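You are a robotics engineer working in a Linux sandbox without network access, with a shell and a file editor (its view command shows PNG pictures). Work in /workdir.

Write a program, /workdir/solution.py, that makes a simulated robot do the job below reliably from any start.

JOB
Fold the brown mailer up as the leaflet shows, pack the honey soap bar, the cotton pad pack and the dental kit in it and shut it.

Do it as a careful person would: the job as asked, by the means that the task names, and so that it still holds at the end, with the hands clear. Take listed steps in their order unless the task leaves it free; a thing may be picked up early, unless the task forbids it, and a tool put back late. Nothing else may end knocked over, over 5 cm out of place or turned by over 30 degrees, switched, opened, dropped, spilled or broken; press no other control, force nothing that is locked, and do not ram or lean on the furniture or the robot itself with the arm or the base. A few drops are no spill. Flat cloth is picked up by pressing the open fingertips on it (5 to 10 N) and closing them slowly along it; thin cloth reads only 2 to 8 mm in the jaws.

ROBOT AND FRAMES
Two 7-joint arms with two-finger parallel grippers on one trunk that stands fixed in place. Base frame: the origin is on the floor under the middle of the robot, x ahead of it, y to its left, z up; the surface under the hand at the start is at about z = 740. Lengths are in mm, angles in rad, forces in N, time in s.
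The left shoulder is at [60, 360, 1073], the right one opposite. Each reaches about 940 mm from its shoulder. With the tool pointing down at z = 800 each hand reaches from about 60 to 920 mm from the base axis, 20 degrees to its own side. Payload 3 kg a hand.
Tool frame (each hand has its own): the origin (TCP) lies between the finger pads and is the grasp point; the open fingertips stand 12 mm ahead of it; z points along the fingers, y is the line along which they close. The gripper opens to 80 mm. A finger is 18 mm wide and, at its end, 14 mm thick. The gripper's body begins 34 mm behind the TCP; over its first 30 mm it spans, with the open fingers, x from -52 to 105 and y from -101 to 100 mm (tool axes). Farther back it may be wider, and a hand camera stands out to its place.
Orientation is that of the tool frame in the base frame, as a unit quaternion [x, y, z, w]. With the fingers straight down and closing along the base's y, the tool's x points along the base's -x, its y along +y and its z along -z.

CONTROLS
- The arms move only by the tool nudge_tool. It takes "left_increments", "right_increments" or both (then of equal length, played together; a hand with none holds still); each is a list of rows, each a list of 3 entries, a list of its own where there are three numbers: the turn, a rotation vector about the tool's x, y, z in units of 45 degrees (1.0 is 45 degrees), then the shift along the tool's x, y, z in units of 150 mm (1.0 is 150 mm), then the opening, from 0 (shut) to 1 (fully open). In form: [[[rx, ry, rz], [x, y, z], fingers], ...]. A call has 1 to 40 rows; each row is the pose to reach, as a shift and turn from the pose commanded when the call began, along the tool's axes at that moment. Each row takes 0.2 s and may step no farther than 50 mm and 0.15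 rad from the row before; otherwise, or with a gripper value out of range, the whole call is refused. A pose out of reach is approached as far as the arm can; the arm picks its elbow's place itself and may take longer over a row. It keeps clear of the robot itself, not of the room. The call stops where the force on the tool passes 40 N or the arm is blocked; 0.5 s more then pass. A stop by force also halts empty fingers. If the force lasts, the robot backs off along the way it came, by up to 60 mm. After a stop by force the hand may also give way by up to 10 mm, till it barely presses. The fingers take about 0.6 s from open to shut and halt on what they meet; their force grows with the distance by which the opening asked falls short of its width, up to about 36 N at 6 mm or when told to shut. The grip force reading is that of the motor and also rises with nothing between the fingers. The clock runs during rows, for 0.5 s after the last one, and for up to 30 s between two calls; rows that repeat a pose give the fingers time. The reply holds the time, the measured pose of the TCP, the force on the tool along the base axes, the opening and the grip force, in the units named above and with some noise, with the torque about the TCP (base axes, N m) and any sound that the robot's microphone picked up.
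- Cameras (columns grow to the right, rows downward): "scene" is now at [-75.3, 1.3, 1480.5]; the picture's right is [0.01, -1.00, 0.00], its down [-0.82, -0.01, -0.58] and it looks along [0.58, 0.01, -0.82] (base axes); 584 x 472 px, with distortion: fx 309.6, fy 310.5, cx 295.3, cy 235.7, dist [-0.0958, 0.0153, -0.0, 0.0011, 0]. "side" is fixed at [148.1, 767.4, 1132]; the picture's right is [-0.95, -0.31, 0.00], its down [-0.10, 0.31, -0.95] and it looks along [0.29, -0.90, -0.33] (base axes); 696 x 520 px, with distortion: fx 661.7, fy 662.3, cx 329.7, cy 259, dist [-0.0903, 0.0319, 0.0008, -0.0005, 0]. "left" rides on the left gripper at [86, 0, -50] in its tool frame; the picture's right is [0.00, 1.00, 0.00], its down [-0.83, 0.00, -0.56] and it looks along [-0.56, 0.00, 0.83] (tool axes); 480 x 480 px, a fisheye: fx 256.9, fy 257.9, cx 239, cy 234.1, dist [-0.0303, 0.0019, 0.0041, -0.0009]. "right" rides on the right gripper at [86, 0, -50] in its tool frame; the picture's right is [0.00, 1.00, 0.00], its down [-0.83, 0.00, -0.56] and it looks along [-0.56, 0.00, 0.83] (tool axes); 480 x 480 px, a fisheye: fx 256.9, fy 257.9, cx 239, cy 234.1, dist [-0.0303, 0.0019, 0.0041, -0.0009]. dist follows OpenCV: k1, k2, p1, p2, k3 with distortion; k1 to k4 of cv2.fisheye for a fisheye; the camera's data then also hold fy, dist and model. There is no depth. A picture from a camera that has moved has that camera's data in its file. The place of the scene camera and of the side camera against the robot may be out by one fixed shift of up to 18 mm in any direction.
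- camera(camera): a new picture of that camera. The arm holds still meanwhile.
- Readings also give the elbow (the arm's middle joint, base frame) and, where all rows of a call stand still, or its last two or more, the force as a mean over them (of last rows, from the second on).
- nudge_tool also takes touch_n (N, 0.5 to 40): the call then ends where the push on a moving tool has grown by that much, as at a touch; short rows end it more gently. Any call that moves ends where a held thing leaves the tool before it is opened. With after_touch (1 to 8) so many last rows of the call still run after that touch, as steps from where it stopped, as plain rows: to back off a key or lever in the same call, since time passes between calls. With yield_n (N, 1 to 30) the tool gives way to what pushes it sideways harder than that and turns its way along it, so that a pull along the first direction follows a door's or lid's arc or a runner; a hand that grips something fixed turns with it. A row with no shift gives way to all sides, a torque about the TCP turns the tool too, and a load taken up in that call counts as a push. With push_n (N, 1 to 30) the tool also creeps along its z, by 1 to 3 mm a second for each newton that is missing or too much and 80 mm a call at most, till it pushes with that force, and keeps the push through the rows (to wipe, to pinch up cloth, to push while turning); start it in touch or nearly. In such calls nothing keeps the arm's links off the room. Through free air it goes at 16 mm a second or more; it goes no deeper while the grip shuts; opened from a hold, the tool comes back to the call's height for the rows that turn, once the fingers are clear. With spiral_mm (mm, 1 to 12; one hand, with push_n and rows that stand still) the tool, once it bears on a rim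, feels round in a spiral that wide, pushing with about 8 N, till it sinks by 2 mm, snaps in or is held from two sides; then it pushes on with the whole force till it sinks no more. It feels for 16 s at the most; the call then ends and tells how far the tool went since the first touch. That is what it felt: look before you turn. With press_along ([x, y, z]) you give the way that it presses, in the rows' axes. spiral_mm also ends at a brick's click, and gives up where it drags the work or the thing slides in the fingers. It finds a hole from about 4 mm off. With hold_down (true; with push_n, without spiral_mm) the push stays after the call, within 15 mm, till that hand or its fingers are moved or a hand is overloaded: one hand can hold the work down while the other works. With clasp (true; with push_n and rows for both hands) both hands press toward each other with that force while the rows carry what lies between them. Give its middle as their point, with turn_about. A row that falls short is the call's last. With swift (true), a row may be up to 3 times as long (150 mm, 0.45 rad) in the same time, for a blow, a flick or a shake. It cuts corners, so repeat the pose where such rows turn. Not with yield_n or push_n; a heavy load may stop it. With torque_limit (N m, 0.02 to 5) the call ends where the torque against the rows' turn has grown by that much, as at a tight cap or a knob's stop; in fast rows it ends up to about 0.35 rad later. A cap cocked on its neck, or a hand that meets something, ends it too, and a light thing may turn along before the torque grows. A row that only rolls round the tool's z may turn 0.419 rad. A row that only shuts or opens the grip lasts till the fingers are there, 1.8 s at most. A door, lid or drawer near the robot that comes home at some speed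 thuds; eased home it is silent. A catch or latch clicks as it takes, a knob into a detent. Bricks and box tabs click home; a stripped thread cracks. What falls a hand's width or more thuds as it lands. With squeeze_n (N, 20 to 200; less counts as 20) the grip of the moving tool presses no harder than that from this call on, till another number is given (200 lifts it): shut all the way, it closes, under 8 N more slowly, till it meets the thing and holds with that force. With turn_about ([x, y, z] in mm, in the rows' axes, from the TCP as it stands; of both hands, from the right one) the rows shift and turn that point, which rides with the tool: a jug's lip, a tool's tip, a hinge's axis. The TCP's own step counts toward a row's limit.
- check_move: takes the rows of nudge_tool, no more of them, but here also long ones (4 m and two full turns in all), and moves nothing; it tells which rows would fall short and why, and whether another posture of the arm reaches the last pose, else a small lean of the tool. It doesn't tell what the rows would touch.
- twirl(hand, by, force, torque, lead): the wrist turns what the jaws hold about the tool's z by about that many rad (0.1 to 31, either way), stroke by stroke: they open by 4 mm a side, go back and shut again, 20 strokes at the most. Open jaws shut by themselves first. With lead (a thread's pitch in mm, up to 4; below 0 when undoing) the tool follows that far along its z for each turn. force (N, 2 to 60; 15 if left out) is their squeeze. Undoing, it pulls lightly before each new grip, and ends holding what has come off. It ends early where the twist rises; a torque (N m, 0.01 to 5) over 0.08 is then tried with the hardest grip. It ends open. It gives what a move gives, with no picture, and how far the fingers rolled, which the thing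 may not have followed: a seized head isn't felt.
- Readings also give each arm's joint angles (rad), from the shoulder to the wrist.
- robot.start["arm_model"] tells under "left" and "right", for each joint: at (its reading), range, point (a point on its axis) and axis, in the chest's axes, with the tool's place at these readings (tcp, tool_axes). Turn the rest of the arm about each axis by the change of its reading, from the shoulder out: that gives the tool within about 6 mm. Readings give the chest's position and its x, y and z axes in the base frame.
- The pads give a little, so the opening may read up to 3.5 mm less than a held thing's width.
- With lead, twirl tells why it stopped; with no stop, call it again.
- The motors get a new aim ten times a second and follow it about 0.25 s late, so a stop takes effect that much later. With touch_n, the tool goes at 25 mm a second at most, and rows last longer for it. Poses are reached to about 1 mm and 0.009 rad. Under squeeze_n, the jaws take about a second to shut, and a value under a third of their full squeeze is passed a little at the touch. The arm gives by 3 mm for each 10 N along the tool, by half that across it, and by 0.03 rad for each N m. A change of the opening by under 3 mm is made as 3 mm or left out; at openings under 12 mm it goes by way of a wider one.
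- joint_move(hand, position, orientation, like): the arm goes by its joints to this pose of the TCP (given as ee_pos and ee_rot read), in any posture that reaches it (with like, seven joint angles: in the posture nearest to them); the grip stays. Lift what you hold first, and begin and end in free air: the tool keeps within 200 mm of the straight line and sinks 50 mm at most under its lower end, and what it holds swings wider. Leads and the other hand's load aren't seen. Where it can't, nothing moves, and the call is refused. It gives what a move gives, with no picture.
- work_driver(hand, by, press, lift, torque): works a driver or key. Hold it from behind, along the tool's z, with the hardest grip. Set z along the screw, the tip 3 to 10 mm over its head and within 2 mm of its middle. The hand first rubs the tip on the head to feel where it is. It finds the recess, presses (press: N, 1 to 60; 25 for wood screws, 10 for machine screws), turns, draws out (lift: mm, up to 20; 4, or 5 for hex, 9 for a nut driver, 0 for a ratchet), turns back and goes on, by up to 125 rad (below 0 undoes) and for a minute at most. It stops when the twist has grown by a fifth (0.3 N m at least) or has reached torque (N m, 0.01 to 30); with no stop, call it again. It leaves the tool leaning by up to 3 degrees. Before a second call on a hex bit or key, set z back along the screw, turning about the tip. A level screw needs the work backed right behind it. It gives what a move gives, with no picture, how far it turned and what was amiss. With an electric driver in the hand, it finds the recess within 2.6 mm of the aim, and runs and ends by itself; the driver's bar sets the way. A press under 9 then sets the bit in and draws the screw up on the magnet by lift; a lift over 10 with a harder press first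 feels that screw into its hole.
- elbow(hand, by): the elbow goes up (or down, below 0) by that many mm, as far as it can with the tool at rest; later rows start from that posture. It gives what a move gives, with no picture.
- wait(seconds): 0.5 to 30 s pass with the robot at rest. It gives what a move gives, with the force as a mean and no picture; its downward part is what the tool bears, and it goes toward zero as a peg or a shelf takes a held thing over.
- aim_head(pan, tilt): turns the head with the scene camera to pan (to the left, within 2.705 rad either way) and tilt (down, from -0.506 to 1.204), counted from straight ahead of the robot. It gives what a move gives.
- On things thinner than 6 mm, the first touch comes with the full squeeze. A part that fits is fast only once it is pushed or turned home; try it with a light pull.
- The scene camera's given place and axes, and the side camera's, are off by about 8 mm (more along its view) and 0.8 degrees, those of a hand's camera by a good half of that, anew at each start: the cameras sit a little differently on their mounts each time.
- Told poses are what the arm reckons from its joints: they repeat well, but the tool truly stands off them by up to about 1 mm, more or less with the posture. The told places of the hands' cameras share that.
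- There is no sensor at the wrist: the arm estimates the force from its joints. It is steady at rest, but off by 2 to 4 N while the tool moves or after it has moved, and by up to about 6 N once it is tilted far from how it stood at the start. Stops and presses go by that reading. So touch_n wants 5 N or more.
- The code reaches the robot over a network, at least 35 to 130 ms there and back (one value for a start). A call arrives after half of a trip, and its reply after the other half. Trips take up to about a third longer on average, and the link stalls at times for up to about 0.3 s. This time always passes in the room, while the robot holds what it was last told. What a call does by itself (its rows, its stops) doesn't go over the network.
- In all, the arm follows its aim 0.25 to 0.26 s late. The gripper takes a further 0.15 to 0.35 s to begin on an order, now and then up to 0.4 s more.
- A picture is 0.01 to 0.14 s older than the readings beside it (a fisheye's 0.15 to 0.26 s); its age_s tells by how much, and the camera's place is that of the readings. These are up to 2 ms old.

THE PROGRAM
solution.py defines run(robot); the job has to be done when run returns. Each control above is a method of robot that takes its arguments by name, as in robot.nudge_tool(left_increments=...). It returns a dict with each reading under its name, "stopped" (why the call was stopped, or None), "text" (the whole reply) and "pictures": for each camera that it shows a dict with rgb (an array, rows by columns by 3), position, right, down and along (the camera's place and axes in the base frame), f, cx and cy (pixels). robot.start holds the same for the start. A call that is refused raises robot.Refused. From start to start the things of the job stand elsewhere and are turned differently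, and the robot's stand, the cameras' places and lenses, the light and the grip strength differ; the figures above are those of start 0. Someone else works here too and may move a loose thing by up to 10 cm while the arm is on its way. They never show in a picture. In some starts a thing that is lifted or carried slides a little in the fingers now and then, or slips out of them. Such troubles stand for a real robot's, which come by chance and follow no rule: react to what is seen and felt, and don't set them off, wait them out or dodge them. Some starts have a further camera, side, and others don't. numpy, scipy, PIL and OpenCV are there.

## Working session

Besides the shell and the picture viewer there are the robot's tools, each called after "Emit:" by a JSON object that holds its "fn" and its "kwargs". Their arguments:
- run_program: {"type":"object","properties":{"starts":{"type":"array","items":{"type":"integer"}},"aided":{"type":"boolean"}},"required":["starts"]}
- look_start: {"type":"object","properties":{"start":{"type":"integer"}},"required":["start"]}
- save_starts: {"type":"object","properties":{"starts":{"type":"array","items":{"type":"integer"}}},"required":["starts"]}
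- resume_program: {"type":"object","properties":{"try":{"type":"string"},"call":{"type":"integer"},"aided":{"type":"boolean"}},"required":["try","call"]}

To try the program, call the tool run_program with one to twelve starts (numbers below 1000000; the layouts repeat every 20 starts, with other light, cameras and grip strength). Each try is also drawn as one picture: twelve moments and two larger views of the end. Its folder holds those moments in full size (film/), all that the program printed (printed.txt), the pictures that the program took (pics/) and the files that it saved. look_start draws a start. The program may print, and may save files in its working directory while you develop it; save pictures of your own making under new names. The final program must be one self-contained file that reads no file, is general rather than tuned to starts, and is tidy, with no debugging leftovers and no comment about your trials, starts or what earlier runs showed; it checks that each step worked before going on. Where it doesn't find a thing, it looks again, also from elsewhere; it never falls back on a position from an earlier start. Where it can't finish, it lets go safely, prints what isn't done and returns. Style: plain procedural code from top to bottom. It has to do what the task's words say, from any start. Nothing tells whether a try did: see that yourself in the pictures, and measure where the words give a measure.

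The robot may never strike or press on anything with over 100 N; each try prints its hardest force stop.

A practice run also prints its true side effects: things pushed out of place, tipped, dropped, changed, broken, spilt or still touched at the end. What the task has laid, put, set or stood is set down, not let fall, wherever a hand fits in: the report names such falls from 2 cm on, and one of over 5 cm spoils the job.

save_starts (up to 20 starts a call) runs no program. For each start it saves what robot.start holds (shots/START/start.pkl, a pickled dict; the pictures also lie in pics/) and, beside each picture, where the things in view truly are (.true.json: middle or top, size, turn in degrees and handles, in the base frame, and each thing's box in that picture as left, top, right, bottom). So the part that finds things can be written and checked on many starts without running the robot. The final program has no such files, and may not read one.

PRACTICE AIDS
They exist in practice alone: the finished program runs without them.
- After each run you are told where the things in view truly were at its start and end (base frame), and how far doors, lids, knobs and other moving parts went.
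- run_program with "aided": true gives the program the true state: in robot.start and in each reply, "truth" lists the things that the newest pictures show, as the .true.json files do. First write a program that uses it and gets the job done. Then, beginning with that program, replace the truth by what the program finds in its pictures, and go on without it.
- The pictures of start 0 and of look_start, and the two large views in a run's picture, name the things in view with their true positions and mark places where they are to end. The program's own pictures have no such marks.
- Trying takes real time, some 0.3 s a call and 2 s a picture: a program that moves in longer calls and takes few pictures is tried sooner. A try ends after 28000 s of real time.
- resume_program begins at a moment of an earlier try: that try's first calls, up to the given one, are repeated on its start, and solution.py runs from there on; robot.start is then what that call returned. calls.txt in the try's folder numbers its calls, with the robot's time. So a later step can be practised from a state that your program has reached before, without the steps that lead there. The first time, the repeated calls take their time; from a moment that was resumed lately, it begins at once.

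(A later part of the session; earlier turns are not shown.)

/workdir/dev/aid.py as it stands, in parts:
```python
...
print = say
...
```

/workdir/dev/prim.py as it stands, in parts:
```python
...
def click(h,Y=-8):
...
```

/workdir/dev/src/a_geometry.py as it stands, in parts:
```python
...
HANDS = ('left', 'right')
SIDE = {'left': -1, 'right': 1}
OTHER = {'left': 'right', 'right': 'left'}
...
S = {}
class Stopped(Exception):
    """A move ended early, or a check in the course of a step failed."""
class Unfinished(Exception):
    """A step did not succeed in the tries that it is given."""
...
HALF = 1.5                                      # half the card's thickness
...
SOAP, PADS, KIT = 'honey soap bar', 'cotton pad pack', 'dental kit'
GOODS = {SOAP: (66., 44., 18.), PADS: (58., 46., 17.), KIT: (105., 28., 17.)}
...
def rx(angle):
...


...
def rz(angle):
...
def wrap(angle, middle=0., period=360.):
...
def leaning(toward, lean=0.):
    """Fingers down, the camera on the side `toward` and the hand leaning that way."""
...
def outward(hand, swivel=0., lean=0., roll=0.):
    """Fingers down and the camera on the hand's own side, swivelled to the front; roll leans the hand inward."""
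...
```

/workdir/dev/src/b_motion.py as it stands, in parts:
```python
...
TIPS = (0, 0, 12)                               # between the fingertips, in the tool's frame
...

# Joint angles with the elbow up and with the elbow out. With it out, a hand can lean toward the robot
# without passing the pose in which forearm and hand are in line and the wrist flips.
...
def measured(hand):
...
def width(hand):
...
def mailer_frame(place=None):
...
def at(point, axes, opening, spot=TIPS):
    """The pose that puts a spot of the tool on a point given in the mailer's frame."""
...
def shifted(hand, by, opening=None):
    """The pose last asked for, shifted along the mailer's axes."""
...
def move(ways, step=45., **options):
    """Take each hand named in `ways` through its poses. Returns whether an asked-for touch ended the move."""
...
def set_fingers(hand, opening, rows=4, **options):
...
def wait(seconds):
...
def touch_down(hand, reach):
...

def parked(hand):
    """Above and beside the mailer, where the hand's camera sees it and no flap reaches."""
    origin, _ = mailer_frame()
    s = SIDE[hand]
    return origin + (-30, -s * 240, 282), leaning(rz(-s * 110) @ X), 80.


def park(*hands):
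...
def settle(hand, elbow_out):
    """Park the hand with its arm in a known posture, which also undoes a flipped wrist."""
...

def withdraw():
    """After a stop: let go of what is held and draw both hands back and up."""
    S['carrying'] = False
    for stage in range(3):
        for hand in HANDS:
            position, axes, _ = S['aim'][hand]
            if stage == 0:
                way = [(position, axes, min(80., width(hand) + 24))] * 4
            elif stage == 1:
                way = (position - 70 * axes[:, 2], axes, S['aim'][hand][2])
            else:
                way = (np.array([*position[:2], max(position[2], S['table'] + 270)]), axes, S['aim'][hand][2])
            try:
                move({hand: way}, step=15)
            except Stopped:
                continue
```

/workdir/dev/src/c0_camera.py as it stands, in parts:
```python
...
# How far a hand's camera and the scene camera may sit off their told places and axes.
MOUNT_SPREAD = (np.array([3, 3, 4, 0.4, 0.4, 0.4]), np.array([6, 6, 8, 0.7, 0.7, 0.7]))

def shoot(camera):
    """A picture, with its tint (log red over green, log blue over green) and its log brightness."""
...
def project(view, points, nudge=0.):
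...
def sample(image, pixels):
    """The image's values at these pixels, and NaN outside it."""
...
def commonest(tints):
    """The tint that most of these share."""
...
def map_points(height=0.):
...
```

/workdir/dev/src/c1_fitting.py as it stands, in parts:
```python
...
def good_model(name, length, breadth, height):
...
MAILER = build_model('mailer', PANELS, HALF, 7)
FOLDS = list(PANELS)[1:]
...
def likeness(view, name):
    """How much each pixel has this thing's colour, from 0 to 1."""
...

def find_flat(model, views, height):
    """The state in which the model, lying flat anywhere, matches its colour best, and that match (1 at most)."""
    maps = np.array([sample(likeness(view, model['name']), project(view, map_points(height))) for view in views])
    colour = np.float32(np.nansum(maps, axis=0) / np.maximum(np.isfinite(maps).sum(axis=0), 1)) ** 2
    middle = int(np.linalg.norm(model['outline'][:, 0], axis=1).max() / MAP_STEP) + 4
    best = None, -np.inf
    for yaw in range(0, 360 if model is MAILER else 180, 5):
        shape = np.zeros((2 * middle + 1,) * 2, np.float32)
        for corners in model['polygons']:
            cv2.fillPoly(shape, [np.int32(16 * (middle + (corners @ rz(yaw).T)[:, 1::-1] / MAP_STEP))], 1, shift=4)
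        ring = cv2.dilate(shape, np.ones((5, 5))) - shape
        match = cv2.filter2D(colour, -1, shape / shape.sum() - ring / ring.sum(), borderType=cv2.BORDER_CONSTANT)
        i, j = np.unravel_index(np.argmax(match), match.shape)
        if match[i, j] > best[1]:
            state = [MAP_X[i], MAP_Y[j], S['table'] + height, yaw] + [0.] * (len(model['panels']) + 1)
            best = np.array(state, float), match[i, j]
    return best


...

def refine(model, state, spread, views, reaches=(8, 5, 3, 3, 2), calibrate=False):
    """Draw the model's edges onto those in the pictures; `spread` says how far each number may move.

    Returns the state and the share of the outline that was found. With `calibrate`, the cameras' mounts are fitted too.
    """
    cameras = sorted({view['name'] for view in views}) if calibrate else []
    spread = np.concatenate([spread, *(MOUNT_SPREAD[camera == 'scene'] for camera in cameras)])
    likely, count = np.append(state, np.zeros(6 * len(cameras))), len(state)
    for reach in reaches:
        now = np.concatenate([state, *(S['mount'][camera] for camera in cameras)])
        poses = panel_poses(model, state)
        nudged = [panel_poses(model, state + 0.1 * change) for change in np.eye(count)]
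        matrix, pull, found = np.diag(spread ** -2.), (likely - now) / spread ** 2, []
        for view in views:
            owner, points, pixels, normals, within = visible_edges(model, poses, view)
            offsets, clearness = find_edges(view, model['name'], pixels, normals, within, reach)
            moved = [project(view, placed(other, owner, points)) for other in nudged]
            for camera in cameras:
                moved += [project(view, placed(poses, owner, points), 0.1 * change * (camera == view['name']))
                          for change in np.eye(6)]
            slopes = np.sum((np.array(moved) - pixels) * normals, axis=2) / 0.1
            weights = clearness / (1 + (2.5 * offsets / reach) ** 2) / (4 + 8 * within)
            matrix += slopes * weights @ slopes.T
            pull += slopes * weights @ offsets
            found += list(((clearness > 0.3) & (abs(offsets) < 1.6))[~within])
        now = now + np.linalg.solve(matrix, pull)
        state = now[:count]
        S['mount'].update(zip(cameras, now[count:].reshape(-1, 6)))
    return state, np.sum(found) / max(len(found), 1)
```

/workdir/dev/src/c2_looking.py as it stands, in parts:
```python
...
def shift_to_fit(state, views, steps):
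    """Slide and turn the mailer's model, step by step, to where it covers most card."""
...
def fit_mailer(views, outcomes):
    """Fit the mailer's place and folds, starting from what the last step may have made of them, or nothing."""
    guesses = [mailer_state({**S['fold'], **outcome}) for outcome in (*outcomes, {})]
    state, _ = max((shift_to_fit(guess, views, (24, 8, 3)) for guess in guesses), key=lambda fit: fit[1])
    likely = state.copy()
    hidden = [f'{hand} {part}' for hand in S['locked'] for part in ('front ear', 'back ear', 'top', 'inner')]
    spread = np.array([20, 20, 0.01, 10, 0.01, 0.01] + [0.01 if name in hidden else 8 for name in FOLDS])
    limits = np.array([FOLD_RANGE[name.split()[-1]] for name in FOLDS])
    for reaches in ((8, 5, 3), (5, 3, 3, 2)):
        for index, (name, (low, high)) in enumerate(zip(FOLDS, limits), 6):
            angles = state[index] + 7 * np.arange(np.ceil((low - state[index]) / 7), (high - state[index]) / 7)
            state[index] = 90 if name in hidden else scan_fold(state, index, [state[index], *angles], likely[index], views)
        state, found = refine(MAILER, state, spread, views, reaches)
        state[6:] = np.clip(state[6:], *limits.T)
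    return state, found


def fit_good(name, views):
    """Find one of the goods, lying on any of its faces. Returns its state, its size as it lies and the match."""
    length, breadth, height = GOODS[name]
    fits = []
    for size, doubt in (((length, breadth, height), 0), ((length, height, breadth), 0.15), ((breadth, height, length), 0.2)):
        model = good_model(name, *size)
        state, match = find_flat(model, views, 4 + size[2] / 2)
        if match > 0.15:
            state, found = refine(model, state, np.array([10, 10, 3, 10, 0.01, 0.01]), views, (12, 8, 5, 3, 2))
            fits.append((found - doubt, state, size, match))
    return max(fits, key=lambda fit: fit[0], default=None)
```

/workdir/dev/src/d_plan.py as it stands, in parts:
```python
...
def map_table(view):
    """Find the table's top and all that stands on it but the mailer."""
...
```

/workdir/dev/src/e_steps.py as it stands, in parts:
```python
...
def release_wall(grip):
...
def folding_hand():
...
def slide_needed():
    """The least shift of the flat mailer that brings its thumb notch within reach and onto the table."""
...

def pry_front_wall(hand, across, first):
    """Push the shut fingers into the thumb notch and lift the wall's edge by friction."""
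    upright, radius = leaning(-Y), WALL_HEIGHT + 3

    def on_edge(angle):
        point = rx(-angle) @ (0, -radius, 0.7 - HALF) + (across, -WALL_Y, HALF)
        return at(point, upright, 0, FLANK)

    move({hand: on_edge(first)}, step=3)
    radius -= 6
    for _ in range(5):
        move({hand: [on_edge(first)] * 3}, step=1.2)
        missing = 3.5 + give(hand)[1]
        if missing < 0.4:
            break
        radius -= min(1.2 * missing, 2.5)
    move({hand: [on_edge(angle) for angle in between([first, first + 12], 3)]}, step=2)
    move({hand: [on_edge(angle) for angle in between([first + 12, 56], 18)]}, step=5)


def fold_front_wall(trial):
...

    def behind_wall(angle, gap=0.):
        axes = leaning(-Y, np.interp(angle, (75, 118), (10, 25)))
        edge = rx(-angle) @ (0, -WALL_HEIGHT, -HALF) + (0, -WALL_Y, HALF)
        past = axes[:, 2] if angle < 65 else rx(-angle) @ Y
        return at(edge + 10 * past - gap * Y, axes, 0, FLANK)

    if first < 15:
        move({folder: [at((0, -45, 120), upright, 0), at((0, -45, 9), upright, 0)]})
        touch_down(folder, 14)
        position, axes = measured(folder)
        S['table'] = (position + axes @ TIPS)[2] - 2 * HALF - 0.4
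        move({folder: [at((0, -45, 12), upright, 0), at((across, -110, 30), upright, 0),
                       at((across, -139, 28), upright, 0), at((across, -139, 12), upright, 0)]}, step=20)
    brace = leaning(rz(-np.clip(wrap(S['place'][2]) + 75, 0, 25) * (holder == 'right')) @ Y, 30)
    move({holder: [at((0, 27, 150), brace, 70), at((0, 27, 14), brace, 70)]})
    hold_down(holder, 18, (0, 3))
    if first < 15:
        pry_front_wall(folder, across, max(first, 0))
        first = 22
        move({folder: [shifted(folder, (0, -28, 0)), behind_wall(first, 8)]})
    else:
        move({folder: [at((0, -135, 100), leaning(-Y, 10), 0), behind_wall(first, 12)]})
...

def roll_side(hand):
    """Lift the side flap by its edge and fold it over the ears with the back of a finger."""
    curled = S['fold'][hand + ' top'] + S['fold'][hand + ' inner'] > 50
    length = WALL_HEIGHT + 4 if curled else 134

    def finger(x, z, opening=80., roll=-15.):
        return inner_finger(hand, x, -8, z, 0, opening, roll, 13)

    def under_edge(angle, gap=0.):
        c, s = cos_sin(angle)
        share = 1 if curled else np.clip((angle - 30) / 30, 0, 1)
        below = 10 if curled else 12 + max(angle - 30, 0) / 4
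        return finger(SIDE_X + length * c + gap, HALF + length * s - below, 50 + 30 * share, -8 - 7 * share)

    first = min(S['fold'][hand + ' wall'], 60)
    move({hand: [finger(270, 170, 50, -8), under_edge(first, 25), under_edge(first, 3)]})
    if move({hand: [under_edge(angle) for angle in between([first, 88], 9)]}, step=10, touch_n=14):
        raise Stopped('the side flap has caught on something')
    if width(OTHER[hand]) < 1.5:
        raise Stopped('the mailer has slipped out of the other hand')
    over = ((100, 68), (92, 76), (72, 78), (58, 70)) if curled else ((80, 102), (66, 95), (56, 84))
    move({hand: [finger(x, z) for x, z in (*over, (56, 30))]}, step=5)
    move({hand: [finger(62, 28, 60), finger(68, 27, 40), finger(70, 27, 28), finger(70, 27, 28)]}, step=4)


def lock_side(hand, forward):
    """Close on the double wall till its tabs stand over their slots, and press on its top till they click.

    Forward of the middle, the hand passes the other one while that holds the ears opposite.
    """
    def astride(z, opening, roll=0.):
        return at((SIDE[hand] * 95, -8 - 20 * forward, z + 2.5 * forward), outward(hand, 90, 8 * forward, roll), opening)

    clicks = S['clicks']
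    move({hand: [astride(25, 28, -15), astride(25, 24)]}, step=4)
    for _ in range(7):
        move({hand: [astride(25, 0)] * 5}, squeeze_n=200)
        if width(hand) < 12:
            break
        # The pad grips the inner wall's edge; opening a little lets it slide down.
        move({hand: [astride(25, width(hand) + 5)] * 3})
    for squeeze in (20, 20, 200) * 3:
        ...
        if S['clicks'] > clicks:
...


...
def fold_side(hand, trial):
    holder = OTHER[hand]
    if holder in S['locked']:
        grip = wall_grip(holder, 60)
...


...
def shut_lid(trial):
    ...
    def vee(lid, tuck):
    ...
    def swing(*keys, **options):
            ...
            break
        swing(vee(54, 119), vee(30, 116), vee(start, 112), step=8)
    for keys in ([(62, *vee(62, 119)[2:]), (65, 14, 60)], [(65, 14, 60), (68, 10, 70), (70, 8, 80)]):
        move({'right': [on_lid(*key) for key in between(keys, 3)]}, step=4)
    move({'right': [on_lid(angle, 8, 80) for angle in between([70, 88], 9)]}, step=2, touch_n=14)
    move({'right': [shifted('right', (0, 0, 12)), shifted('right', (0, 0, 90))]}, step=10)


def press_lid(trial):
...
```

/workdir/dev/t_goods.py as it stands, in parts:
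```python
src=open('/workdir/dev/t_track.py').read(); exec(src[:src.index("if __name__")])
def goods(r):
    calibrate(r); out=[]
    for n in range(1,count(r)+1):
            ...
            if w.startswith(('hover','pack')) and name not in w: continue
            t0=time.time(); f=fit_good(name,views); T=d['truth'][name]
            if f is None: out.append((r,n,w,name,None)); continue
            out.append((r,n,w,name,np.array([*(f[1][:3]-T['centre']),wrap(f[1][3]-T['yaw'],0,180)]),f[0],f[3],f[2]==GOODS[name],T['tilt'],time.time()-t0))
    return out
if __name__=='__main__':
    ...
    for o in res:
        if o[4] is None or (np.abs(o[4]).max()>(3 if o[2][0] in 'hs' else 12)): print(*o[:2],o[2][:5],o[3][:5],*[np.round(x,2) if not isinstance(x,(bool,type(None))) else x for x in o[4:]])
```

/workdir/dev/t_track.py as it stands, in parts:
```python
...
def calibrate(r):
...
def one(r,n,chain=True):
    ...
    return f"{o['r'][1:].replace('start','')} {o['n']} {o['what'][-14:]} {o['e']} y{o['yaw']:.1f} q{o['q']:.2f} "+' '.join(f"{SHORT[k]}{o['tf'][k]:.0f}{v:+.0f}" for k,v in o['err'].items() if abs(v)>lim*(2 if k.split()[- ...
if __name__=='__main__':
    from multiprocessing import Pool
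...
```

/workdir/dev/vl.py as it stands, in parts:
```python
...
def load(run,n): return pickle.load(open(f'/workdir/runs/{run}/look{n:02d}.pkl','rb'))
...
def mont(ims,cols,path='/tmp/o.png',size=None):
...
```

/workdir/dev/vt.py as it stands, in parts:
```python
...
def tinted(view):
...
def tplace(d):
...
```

View /tmp/o.png

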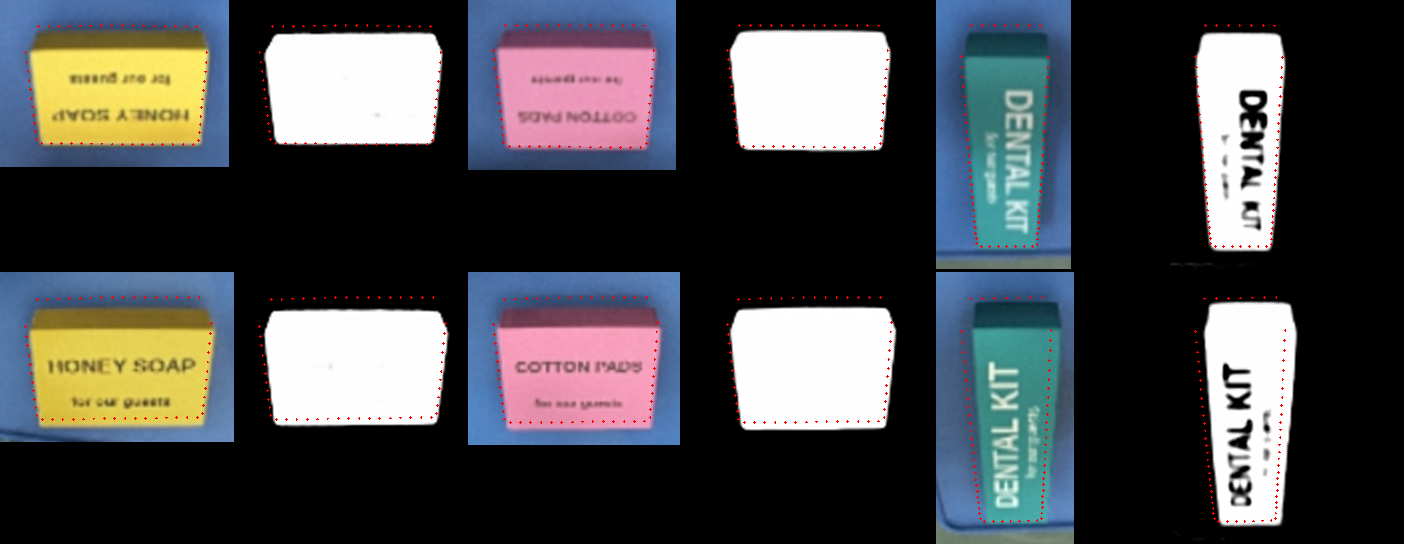

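```bash
cd /workdir; cp -r dev/src dev/src_076; python3 - <<'E'
p='/workdir/dev/src/c2_looking.py'; s=open(p).read()
a=s.index('def fit_good(')
s=s[:a]+'''def views_from(vantage):
    try:
        move({hand: parked(hand, vantage) for hand in HANDS})
    except Stopped:
        withdraw()
    return [shoot(camera) for camera in ('scene', *HANDS)]


def look(outcomes=()):
    """Bring the mailer's place and folds up to date, looking from elsewhere where the model fits badly."""
    for vantage in VANTAGES:
        S['views'] = views_from(vantage)
        state, found = fit_mailer(S['views'], outcomes)
        if found > 0.55:
            S['place'] = state[[0, 1, 3]]
            S['fold'].update(zip(FOLDS, state[6:]))
        if found > 0.8:
            return
    if found <= 0.65:
        raise Unfinished('make out the mailer')


def table_tint(views, like=None):
    """The commonest tint on the table, among those that are about like a given one."""
    points = map_points()
    points = points[(abs(points[..., 0] - 650) < 250) & (abs(points[..., 1]) < 550)]
    tints = np.vstack([sample(view['tint'], project(view, points)) for view in views])
    return commonest(tints if like is None else tints[np.linalg.norm((tints - like)[:, :2], axis=1) < 0.15])


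def survey():
    """Find the flat mailer, learn from it how the cameras sit on their mounts, and map the table."""
    spread = np.array([30, 30, 2, 10] + [0.01] * (2 + len(FOLDS)))
    for head in (None, (0., 0.9), (-0.45, 0.9), (0.45, 0.9)):
        move({hand: (np.array([420, -SIDE[hand] * 440, 1050.]), parked(hand)[1], 80) for hand in HANDS})
        if head:
            S['robot'].aim_head(pan=head[0], tilt=head[1])
        S['mount'] = {camera: np.zeros(6) for camera in ('scene', *HANDS)}
        views = [shoot('scene')]
        S['table tint'] = {'scene': table_tint(views)}
        state, match = find_flat(MAILER, views, HALF)
        if match < 0.4:
            continue
        S['place'] = spread_out(state[None, [0, 1, 3]], [(0, 50)])[0, 0].tolist() + [state[3]]
        for vantage in SURVEY_VANTAGES:
            move({hand: parked(hand, vantage) for hand in HANDS})
            views += [shoot(hand) for hand in HANDS]
        for hand in HANDS:
            S['table tint'][hand] = table_tint([view for view in views if view['name'] == hand], S['table tint']['scene'])
        state, _ = shift_to_fit(state, views[1:], (24, 8, 3))
        state, found = refine(MAILER, state, spread, views, (12, 8, 5, 3, 3, 2, 2, 2), calibrate=True)
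        if found > 0.7:
            S['place'], S['table'] = state[[0, 1, 3]], state[2] - HALF
            return map_table(views[0])
    raise Unfinished('find the mailer')


# ---------------------------------------------------------------- looking for the goods

def find_good(name, views):
    """Fit one of the goods, lying flat or on its long side. The tray's rim and shade hide its lowest 4 mm."""
    length, breadth, height = GOODS[name]
    fits = []
    for across, up, doubt in ((breadth, height, 0.), (height, breadth, 0.2)):
        model = good_model(name, length, across, up - 4)
        state, match = find_flat(model, views, 8 + model['half'], S['inside'] > 0)
        if match > (0.17 if len(views) > 1 else 0.35):
            state, found = refine(model, state, np.array([10, 10, 0.7, 10, 0.01, 0.01]), views, (12, 8, 5, 3, 2))
            fits.append((found - doubt, {'top': state[:3] + model['half'] * Z, 'yaw': state[3],
                                         'width': across if name == KIT else length}))
    if fits:
        S['goods'][name] = max(fits, key=lambda fit: fit[0])[1]
    return bool(fits)


def seek_good(name):
    for vantage in (None, *VANTAGES[1:], VANTAGES[0]):
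        if vantage:
            S['views'] = views_from(vantage)
        if any(find_good(name, views) for views in (S['views'], *([view] for view in S['views']))):
            return
    raise Unfinished(f'find the {name}')
'''
open(p,'w').write(s)

p='/workdir/dev/src/c1_fitting.py'; s=open(p).read()
s=s.replace("def find_flat(model, views, height):","def find_flat(model, views, height, allowed=True):")
s=s.replace("np.unravel_index(np.argmax(match), match.shape)\n        if match[i, j]","np.unravel_index(np.argmax(match * allowed), match.shape)\n        if match[i, j]")
s=s.replace("def refine(model, state, spread, views","def refine(model, state, leeway, views").replace("`spread` says","`leeway` says")
s=s.replace("spread = np.concatenate([spread, *(MOUNT_SPREAD","leeway = np.concatenate([leeway, *(MOUNT_LEEWAY").replace("np.diag(spread ** -2.), (likely - now) / spread ** 2","np.diag(leeway ** -2.), (likely - now) / leeway ** 2")
open(p,'w').write(s)
p='/workdir/dev/src/c2_looking.py'; s=open(p).read()
s=s.replace("spread = np.array","leeway = np.array").replace("state, spread, views","state, leeway, views").replace("spread_out(","spread(")
s=s.replace("S['place'] = spread(state[None, [0, 1, 3]], [(0, 50)])[0, 0].tolist() + [state[3]]","S['place'] = (state[:3] + rz(state[3]) @ (0, 50, 0)) * (1, 1, 0)")
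open(p,'w').write(s)
p='/workdir/dev/src/c0_camera.py'; s=open(p).read()
s=s.replace("MOUNT_SPREAD","MOUNT_LEEWAY")
open(p,'w').write(s)

p='/workdir/dev/src/b_motion.py'; s=open(p).read()
s=s.replace('''def parked(hand):
    """Above and beside the mailer, where the hand's camera sees it and no flap reaches."""
    origin, _ = mailer_frame()
    s = SIDE[hand]
    return origin + (-30, -s * 240, 282), leaning(rz(-s * 110) @ X), 80.
''','''def parked(hand, vantage=VANTAGES[0]):
    """Above and beside the mailer, where the hand's camera sees it and no flap reaches."""
    (ahead, aside, up, bearing), s = vantage, SIDE[hand]
    return mailer_frame()[0] + (ahead, -s * aside, up), leaning(rz(-s * bearing) @ X), 80.
''')
s=s.replace('''# Joint angles with the elbow up''','''# Where a hand looks from: how far ahead of the mailer, to its own side and up, and its camera's bearing.
VANTAGES = ((-30, 240, 282, 110), (20, 200, 320, 70), (-20, 340, 300, 140))
SURVEY_VANTAGES = ((-60, 190, 250, 140), (0, 160, 130, 50), VANTAGES[0])

# Joint angles with the elbow up''')
a=s.index('def withdraw():')
s=s[:a]+'''def withdraw():
    """After a stop: let go of what is held and draw both hands back and up, or aside where an arm is in the way."""
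    S['carrying'] = False
    for stage in ('open', 'back', 'up', 'aside', 'up'):
        for hand in HANDS:
            position, axes, opening = S['aim'][hand]
            below = S['table'] + 270 - position[2]
            way = {'open': [(position, axes, min(80., width(hand) + 24))] * 4,
                   'back': (position - 70 * axes[:, 2], axes, opening),
                   'up': (position + below * Z, axes, opening),
                   'aside': (position + (30, -SIDE[hand] * 100, 0), axes, opening)}[stage]
            try:
                if below > 15:
                    move({hand: way}, step=15)
            except Stopped:
                continue
'''
open(p,'w').write(s)

p='/workdir/dev/src/e_steps.py'; s=open(p).read()
# feeling the table is a step of its own
s=s.replace('''def pry_front_wall(''','''def feel_table(trial):
    """Touch the mailer's floor to learn the table's height as the folding hand reckons it."""
    hand, upright = folding_hand(), leaning(-Y)
    move({hand: [at((0, -45, 120), upright, 0), at((0, -45, 9), upright, 0)]})
    touch_down(hand, 14)
    position, axes = measured(hand)
    S['table'], S['touched'] = (position + axes @ TIPS)[2] - 2 * HALF - 0.4, S['place']
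    move({hand: shifted(hand, 60 * Z)}, step=15)


def pry_front_wall(''')
s=s.replace('''        move({folder: [at((0, -45, 120), upright, 0), at((0, -45, 9), upright, 0)]})
        touch_down(folder, 14)
        position, axes = measured(folder)
        S['table'] = (position + axes @ TIPS)[2] - 2 * HALF - 0.4
        move({folder: [at((0, -45, 12), upright, 0), at((across, -110, 30), upright, 0),
                       at((across, -139, 28), upright, 0), at((across, -139, 12), upright, 0)]}, step=20)
''','''        move({folder: [at((0, -100, 120), upright, 0), at((across, -139, 40), upright, 0),
                       at((across, -139, 12), upright, 0)]})
''')
s=s.replace('''def lock_side(hand, forward):
    """Close on the double wall till its tabs stand over their slots, and press on its top till they click.

    Forward of the middle, the hand passes the other one while that holds the ears opposite.
    """
    def astride(z, opening, roll=0.):
        return at((SIDE[hand] * 95, -8 - 20 * forward, z + 2.5 * forward), outward(hand, 90, 8 * forward, roll), opening)

    clicks = S['clicks']
    move(''','''def astride_side(hand, forward, z, opening, roll=0.):
    """Forward of the middle, the hand passes the other one while that holds the ears opposite."""
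    return at((SIDE[hand] * 95, -8 - 20 * forward, z + 2.5 * forward), outward(hand, 90, 8 * forward, roll), opening)


def raise_side(hand, forward):
    """Get the fingers astride the double wall, rolling it up first unless it already stands."""
    wall, top, inner = (S['fold'][f'{hand} {part}'] for part in ('wall', 'top', 'inner'))
    if wall > 80 and top + inner > 150:
        move({hand: [astride_side(hand, forward, z, 56, -15) for z in (170, 90)]})
        move({hand: astride_side(hand, forward, 27, 56, -15)}, step=8)
    else:
        roll_side(hand)


def lock_side(hand, forward, clicks):
    """Close on the double wall till its tabs stand over their slots, and press on its top till they click."""
    astride = partial(astride_side, hand, forward)
    move(''')
s=s.replace('''    holder = OTHER[hand]
    if holder in S['locked']:''','''    holder, clicks = OTHER[hand], S['clicks']
    if holder in S['locked']:''')
s=s.replace('''        roll_side(hand)
        release_wall(grip)
        park(holder)
        lock_side(hand, forward=False)''','''        raise_side(hand, False)
        release_wall(grip)
        park(holder)
        lock_side(hand, False, clicks)''')
s=s.replace('''        roll_side(hand)
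        lock_side(hand, forward=True)''','''        raise_side(hand, True)
        lock_side(hand, True, clicks)''')
s=s.replace('''        swing(vee(54, 119), vee(30, 116), vee(start, 112), step=8)
''','''        swing(vee(54, 119), vee(30, 116), vee(start, 112), step=8)
    else:
        raise Stopped('the tuck flap meets the front wall')
''')
s=s.replace('''    wait(8)
    move({'right': [shifted('right', (0, 0, 12)), shifted('right', (0, 0, 90))]}, step=10)
''','''    wait(8)
    S['pressed'] = True
    move({'right': [shifted('right', (0, 0, 12)), shifted('right', (0, 0, 90))]}, step=10)
''')
open(p,'w').write(s)
E
cat > dev/src/f_packing.py <<'E'


# ---------------------------------------------------------------- packing

def packed(name):
    seek_good(name)
    origin, turn = mailer_frame()
    x, y, _ = turn.T @ (S['goods'][name]['top'] - origin)
    return abs(x) < 80 and abs(y) < 50


def pick_pose(name, good, opening, above=0.):
    """The kit is taken across its width near one end, the other two across their length."""
    bearing, offset, lean = (good['yaw'], 38, 17) if name == KIT else (good['yaw'] + 90, 14, 3)
    toward = rz(wrap(bearing, 45 if name == KIT else 130, 180)) @ X
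    axes = leaning(toward, lean)
    return good['top'] + offset * toward + (above - 7.5) * Z - axes @ TIPS, axes, opening


def drop_pose(name, opening, above=0.):
    """The hand's body does not fit into the box, so it is rolled to reach deeper."""
    if name == KIT:
        return at((-38, np.interp(above, (0, 11), (-9, -14)), 40.5 + above), rz(-2.3) @ rx(8) @ outward('left'), opening)
    s = -1 if name == SOAP else 1
    return at((34 * s + 1, np.interp(above, (22, 38), (17, 11)), 25 + above), outward('left', 90, 3, -10 * s), opening)


def take_good(name):
    """Come down on one of the goods, checking on the way that it still lies there, and grip it."""
    for above in (110, 40, 0):
        good = S['goods'][name]
        opening = min(good['width'] + 24, 80)
        move({'left': [pick_pose(name, good, opening, height) for height in (min(above + 40, 110), max(above, 14))]})
        if above == 0 and move({'left': pick_pose(name, good, opening)}, step=3, touch_n=8):
            raise Stopped(f'the fingers have landed on something beside the {name}')
        found = find_good(name, [shoot('left')])
        if not found or above < 110 and np.linalg.norm(S['goods'][name]['top'] - good['top']) > 10:
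            raise Stopped(f'the {name} is not where it was')
    set_fingers('left', 0, 7, squeeze_n=20)
    if abs(width('left') - good['width']) > 6:
        raise Stopped(f'the {name} is not between the fingers')
    return good


def pack(name, trial):
    def held():
        return abs(width('left') - good['width']) < 6

    def set_down(pose):
        move({'left': pose(0)}, step=2, touch_n=6)
        S['carrying'] = False
        set_fingers('left', good['width'] + 6, 5)
        move({'left': [pose(good['width'] + 6, 30), pose(good['width'] + 6, 110)]}, step=15)

    move({'right': shifted('right', (40, 0, 0))})
    good = take_good(name)
    S['carrying'] = True
    over_box = drop_pose(name, 0, 90)
    way = [pick_pose(name, good, 0, 20), pick_pose(name, good, 0, 120),
           (over_box[0] + mailer_frame()[1] @ (-200, -30, 0), *over_box[1:]), over_box]
    try:
        move({'left': way + [drop_pose(name, 0, 65)]}, step=30)
        if not held():
            raise Stopped(f'the {name} has slipped out')
        if move({'left': drop_pose(name, 0, 38)}, step=4, touch_n=8):
            raise Stopped(f'the {name} has met the rim')
    except Stopped:
        if held():
            passed = 1 + int(np.argmin([np.linalg.norm(pose[0] - measured('left')[0]) for pose in way]))
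            move({'left': way[:passed][::-1]}, step=20)
            set_down(partial(pick_pose, name, good))
        raise
    move({'left': [drop_pose(name, 0, 22), drop_pose(name, 0, 11)]}, step=4, touch_n=8)
    set_down(partial(drop_pose, name))
E
cat > dev/src/g_main.py <<'E'


# ---------------------------------------------------------------- the job

def repeat(what, action, done, outcomes=(), elbows_out=HANDS, prepare=None, tries=3):
    """Repeat an action till the pictures show that it has worked, and tell whether it has.

    `outcomes` are the folds that it may leave behind.
    """
    for trial in range(tries):
        if done():
            return True
        if prepare:
            prepare()
        try:
            for hand in HANDS:
                settle(hand, hand in elbows_out)
            action(trial)
        except Stopped as why:
            print(f'Broken off ({what}): {why}.')
            withdraw()
            for hand in HANDS:
                settle(hand, hand in elbows_out)
        look(outcomes)
    return done()


def require(what, *details, **more):
    if not repeat(what, *details, **more):
        raise Unfinished(what)


def ready_flat():
    if S['fold']['front'] < 15:
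        repeat('slide the mailer within reach', slide_flat, lambda: np.linalg.norm(slide_needed()) < 15, (), (), tries=2)
        S['touched'] = np.full(3, np.inf)
        require('touch the mailer', feel_table, lambda: np.linalg.norm(S['touched'] - S['place']) < 10, (), ())


def ready_for(stage):
    repeat('move the mailer', partial(move_mailer, stage), partial(well_placed, stage),
           elbows_out=HANDS if stage == 'sides' else (), tries=2)


def fold_box():
    fold, ready = S['fold'], partial(ready_for, 'sides')
    require('fold up the front wall', fold_front_wall, lambda: fold['front'] > 55, [{'front': 69}], (), ready_flat, 4)
    require('turn the mailer', turn_mailer, lambda: abs(wrap(S['place'][2] + 90)) < 40, (), ())
    require('fold up the back wall', fold_back_wall, lambda: fold['back'] > 56, [{'front': 69, 'back': 65}])
    for hand in ('right', 'left'):
        ears = {f'{hand} front ear': 93, f'{hand} back ear': 93}
        require(f'fold in the {hand} ears', partial(fold_ears, hand), partial(ears_folded, hand), [ears], prepare=ready)
    for hand in ('right', 'left'):
        wall, top, inner = (f'{hand} {part}' for part in ('wall', 'top', 'inner'))
        require(f'crease the {hand} side', partial(crease_side, hand), lambda: fold[wall] > 20, [{wall: 28}], prepare=ready)
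        require(f'lock the {hand} side', partial(fold_side, hand), partial(side_locked, hand),
                [{'front': 88, 'back': 88, wall: 90, top: 90, inner: 90}, {wall: 52, top: 35, inner: 60}], prepare=ready)


def pack_goods():
    require('bend the lid back', bend_lid_back, lambda: S['fold']['lid'] < -28, [{'lid': -42, 'tuck': 52}])
    # One that cannot be gripped is tried again after the others, which may lie in the fingers' way.
    for name in GOODS:
        repeat(f'pack the {name}', partial(pack, name), partial(packed, name), (), ['right'], tries=4)
    for name in GOODS:
        require(f'pack the {name}', partial(pack, name), partial(packed, name), (), ['right'])


def shut_box():
    fold = S['fold']
    for hand in ('right', 'left'):
        require(f'fold the {hand} wing', partial(fold_wing, hand), lambda: fold[hand + ' wing'] > 82,
                [{hand + ' wing': 93, 'tuck': 42}], (), partial(ready_for, 'lid'))
    require('raise the lid', raise_lid, lambda: fold['lid'] > -18 and fold['tuck'] > 45, [{'lid': 5, 'tuck': 68}], ['right'])
    require('put the tuck flap in', shut_lid, lambda: fold['lid'] > 70 and fold['tuck'] > 80,
            [{'lid': 85, 'tuck': 94}, {'lid': 48, 'tuck': 56}], ['right'])
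    require('press the lid home', press_lid, lambda: S['pressed'] and fold['lid'] > 86, [{'lid': 90, 'tuck': 89}], ['right'])


def run(robot):
    S.update(robot=robot, reading=robot.start, clicks=0, carrying=False, pressed=False, locked=set(), table=740.,
             place=np.zeros(3), fold=dict.fromkeys(FOLDS, 0.), goods={})
    S['aim'] = {hand: (*measured(hand), width(hand)) for hand in HANDS}
    try:
        survey()
        fold_box()
        pack_goods()
        shut_box()
        print('The mailer is folded, packed and shut.')
    except (Stopped, Unfinished, robot.Refused) as what:
        withdraw()
        print(f'Not done: {what}, and the steps after it.')
E
python3 - <<'E'
s=open('/workdir/dev/t_goods.py').read()
s=s.replace("    calibrate(r); out=[]","    calibrate(r); out=[]; d=load(r,1); S['place']=tplace(d); map_table(tinted(d['views'][0]))")
s=s.replace("f=fit_good(name,views); T=d['truth'][name]\n            if f is None:","f=find_good(name,views); T=d['truth'][name]\n            if not f:")
a=s.index("            out.append((r,n,w,name,np.array"); b=s.index("    return out")
s=s[:a]+'''            g=S['goods'][name]; m=good_model(name,*GOODS[name][:2],GOODS[name][2]-4); far=np.linalg.norm(map_points()[...,:2]-T['centre'][:2],axis=2)>70
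            false=max(find_flat(m,[v],8+m['half'],(S['inside']>0)&far)[1] for v in views); fm=find_flat(m,views,8+m['half'],(S['inside']>0)&far)[1]
            out.append((r,n,w,name,np.array([*(g['top']-T['centre']-Z*GOODS[name][2]/2),wrap(g['yaw']-T['yaw'],0,180)]),-false,-fm,g['width']==GOODS[name][name==KIT],T['tilt'],time.time()-t0))
'''+s[b:]
s=s.replace("(3 if o[2][0] in 'hs'","(4 if o[2][0] in 'hs'")
open('/workdir/dev/t_goods.py','w').write(s)
E
python3 dev/t_goods.py | head -40
```

```text
start honey  16 16 med [ 0.7 -0.6  0.3 -0.5] max [3.4 1.8 2.2 1.1] found -0.15..-0.00 match -0.02..-0.00 flat 16 t0.9
start cotton 16 16 med [ 0.6 -1.   0.8 -0.2] max [3.2 1.7 2.  1.3] found -0.27..-0.15 match -0.19..-0.12 flat 16 t0.9
start dental 16 16 med [ 0.8 -1.1  0.9 -0. ] max [3.4 2.3 1.8 0.9] found -0.36..-0.31 match -0.22..-0.20 flat 16 t0.9
hover honey  12 12 med [ 0.3 -0.1 -0.2 -0.2] max [1.8 2.5 2.5 1.3] found -0.01..-0.00 match -0.01..-0.00 flat 12 t0.5
hover cotton 12 12 med [ 0.1 -0.1  0.4 -0.1] max [2.  1.8 1.8 0.8] found -0.13..-0.09 match -0.13..-0.09 flat 12 t0.5
hover dental 11 11 med [ 0.3 -0.2  0.9  0. ] max [2.3 1.9 1.9 0.5] found -0.29..-0.25 match -0.29..-0.25 flat 11 t0.6
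pack honey  12 12 med [ 0.7 -0.3  1.1 -0.6] max [2.4 1.6 2.4 1.8] found -0.03..-0.02 match -0.00..-0.00 flat 12 t0.9
pack cotton 12 12 med [ 0.6 -1.5  1.5 -0.7] max [1.9 1.9 2.8 2. ] found -0.17..-0.15 match -0.11..-0.08 flat 12 t0.9
pack dental 11 11 med [ 0.4  0.8  1.5 -0.2] max [1.3 1.8 2.5 1.1] found -0.32..-0.26 match -0.20..-0.18 flat 11 t0.9
raise honey  11 11 med [1.5 1.4 1.6 0.1] max [3.8 2.8 2.7 2.9] found -0.10..-0.04 match -0.01..-0.00 flat 11 t0.8
raise cotton 11 11 med [ 1.7 -1.   1.4 -3.2] max [ 3.   2.1  2.7 18.5] found -0.19..-0.15 match -0.11..-0.09 flat 11 t0.9
raise dental 11 11 med [-0.4  1.   1.4 -0.7] max [1.9 2.2 2.5 1.6] found -0.44..-0.37 match -0.17..-0.14 flat 11 t0.9
075_start21 23 raise cotto [-2.9 -0.6  2.4 18.6] -0.12 -0.07 True 0 0.98
```

```bash
cd /workdir; python3 - <<'E'
src=open('/workdir/dev/t_track.py').read(); exec(src[:src.index("if __name__")])
ims=[]
for r,n in (('075_start39',2),('075_start24',21),('066_start12',2)):
  calibrate(r); d=load(r,1); S['place']=tplace(d); map_table(tinted(d['views'][0]))
  d=load(r,n); views=[tinted(v) for v in d['views']]
  for v in views:
    im=np.uint8(np.dstack([likeness(v,PADS),likeness(v,KIT),likeness(v,SOAP)])*200+v['rgb']*0.2)
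    for name in (KIT,PADS):
        m=good_model(name,*GOODS[name][:2],GOODS[name][2]-4); far=np.linalg.norm(map_points()[...,:2]-d['truth'][name]['centre'][:2],axis=2)>70
        st,sc=find_flat(m,[v],8+m['half'],(S['inside']>0)&far); p=project(v,st[None,:3])[0].astype(int)
        cv2.circle(im,tuple(p),14,(255,255,255),1); cv2.putText(im,f'{name[0]}{sc:.2f}',tuple(p+12),0,.5,(255,255,255))
    ims.append(im)
mont(ims,3,size=0.85)
E
```

```text
(no output)
```

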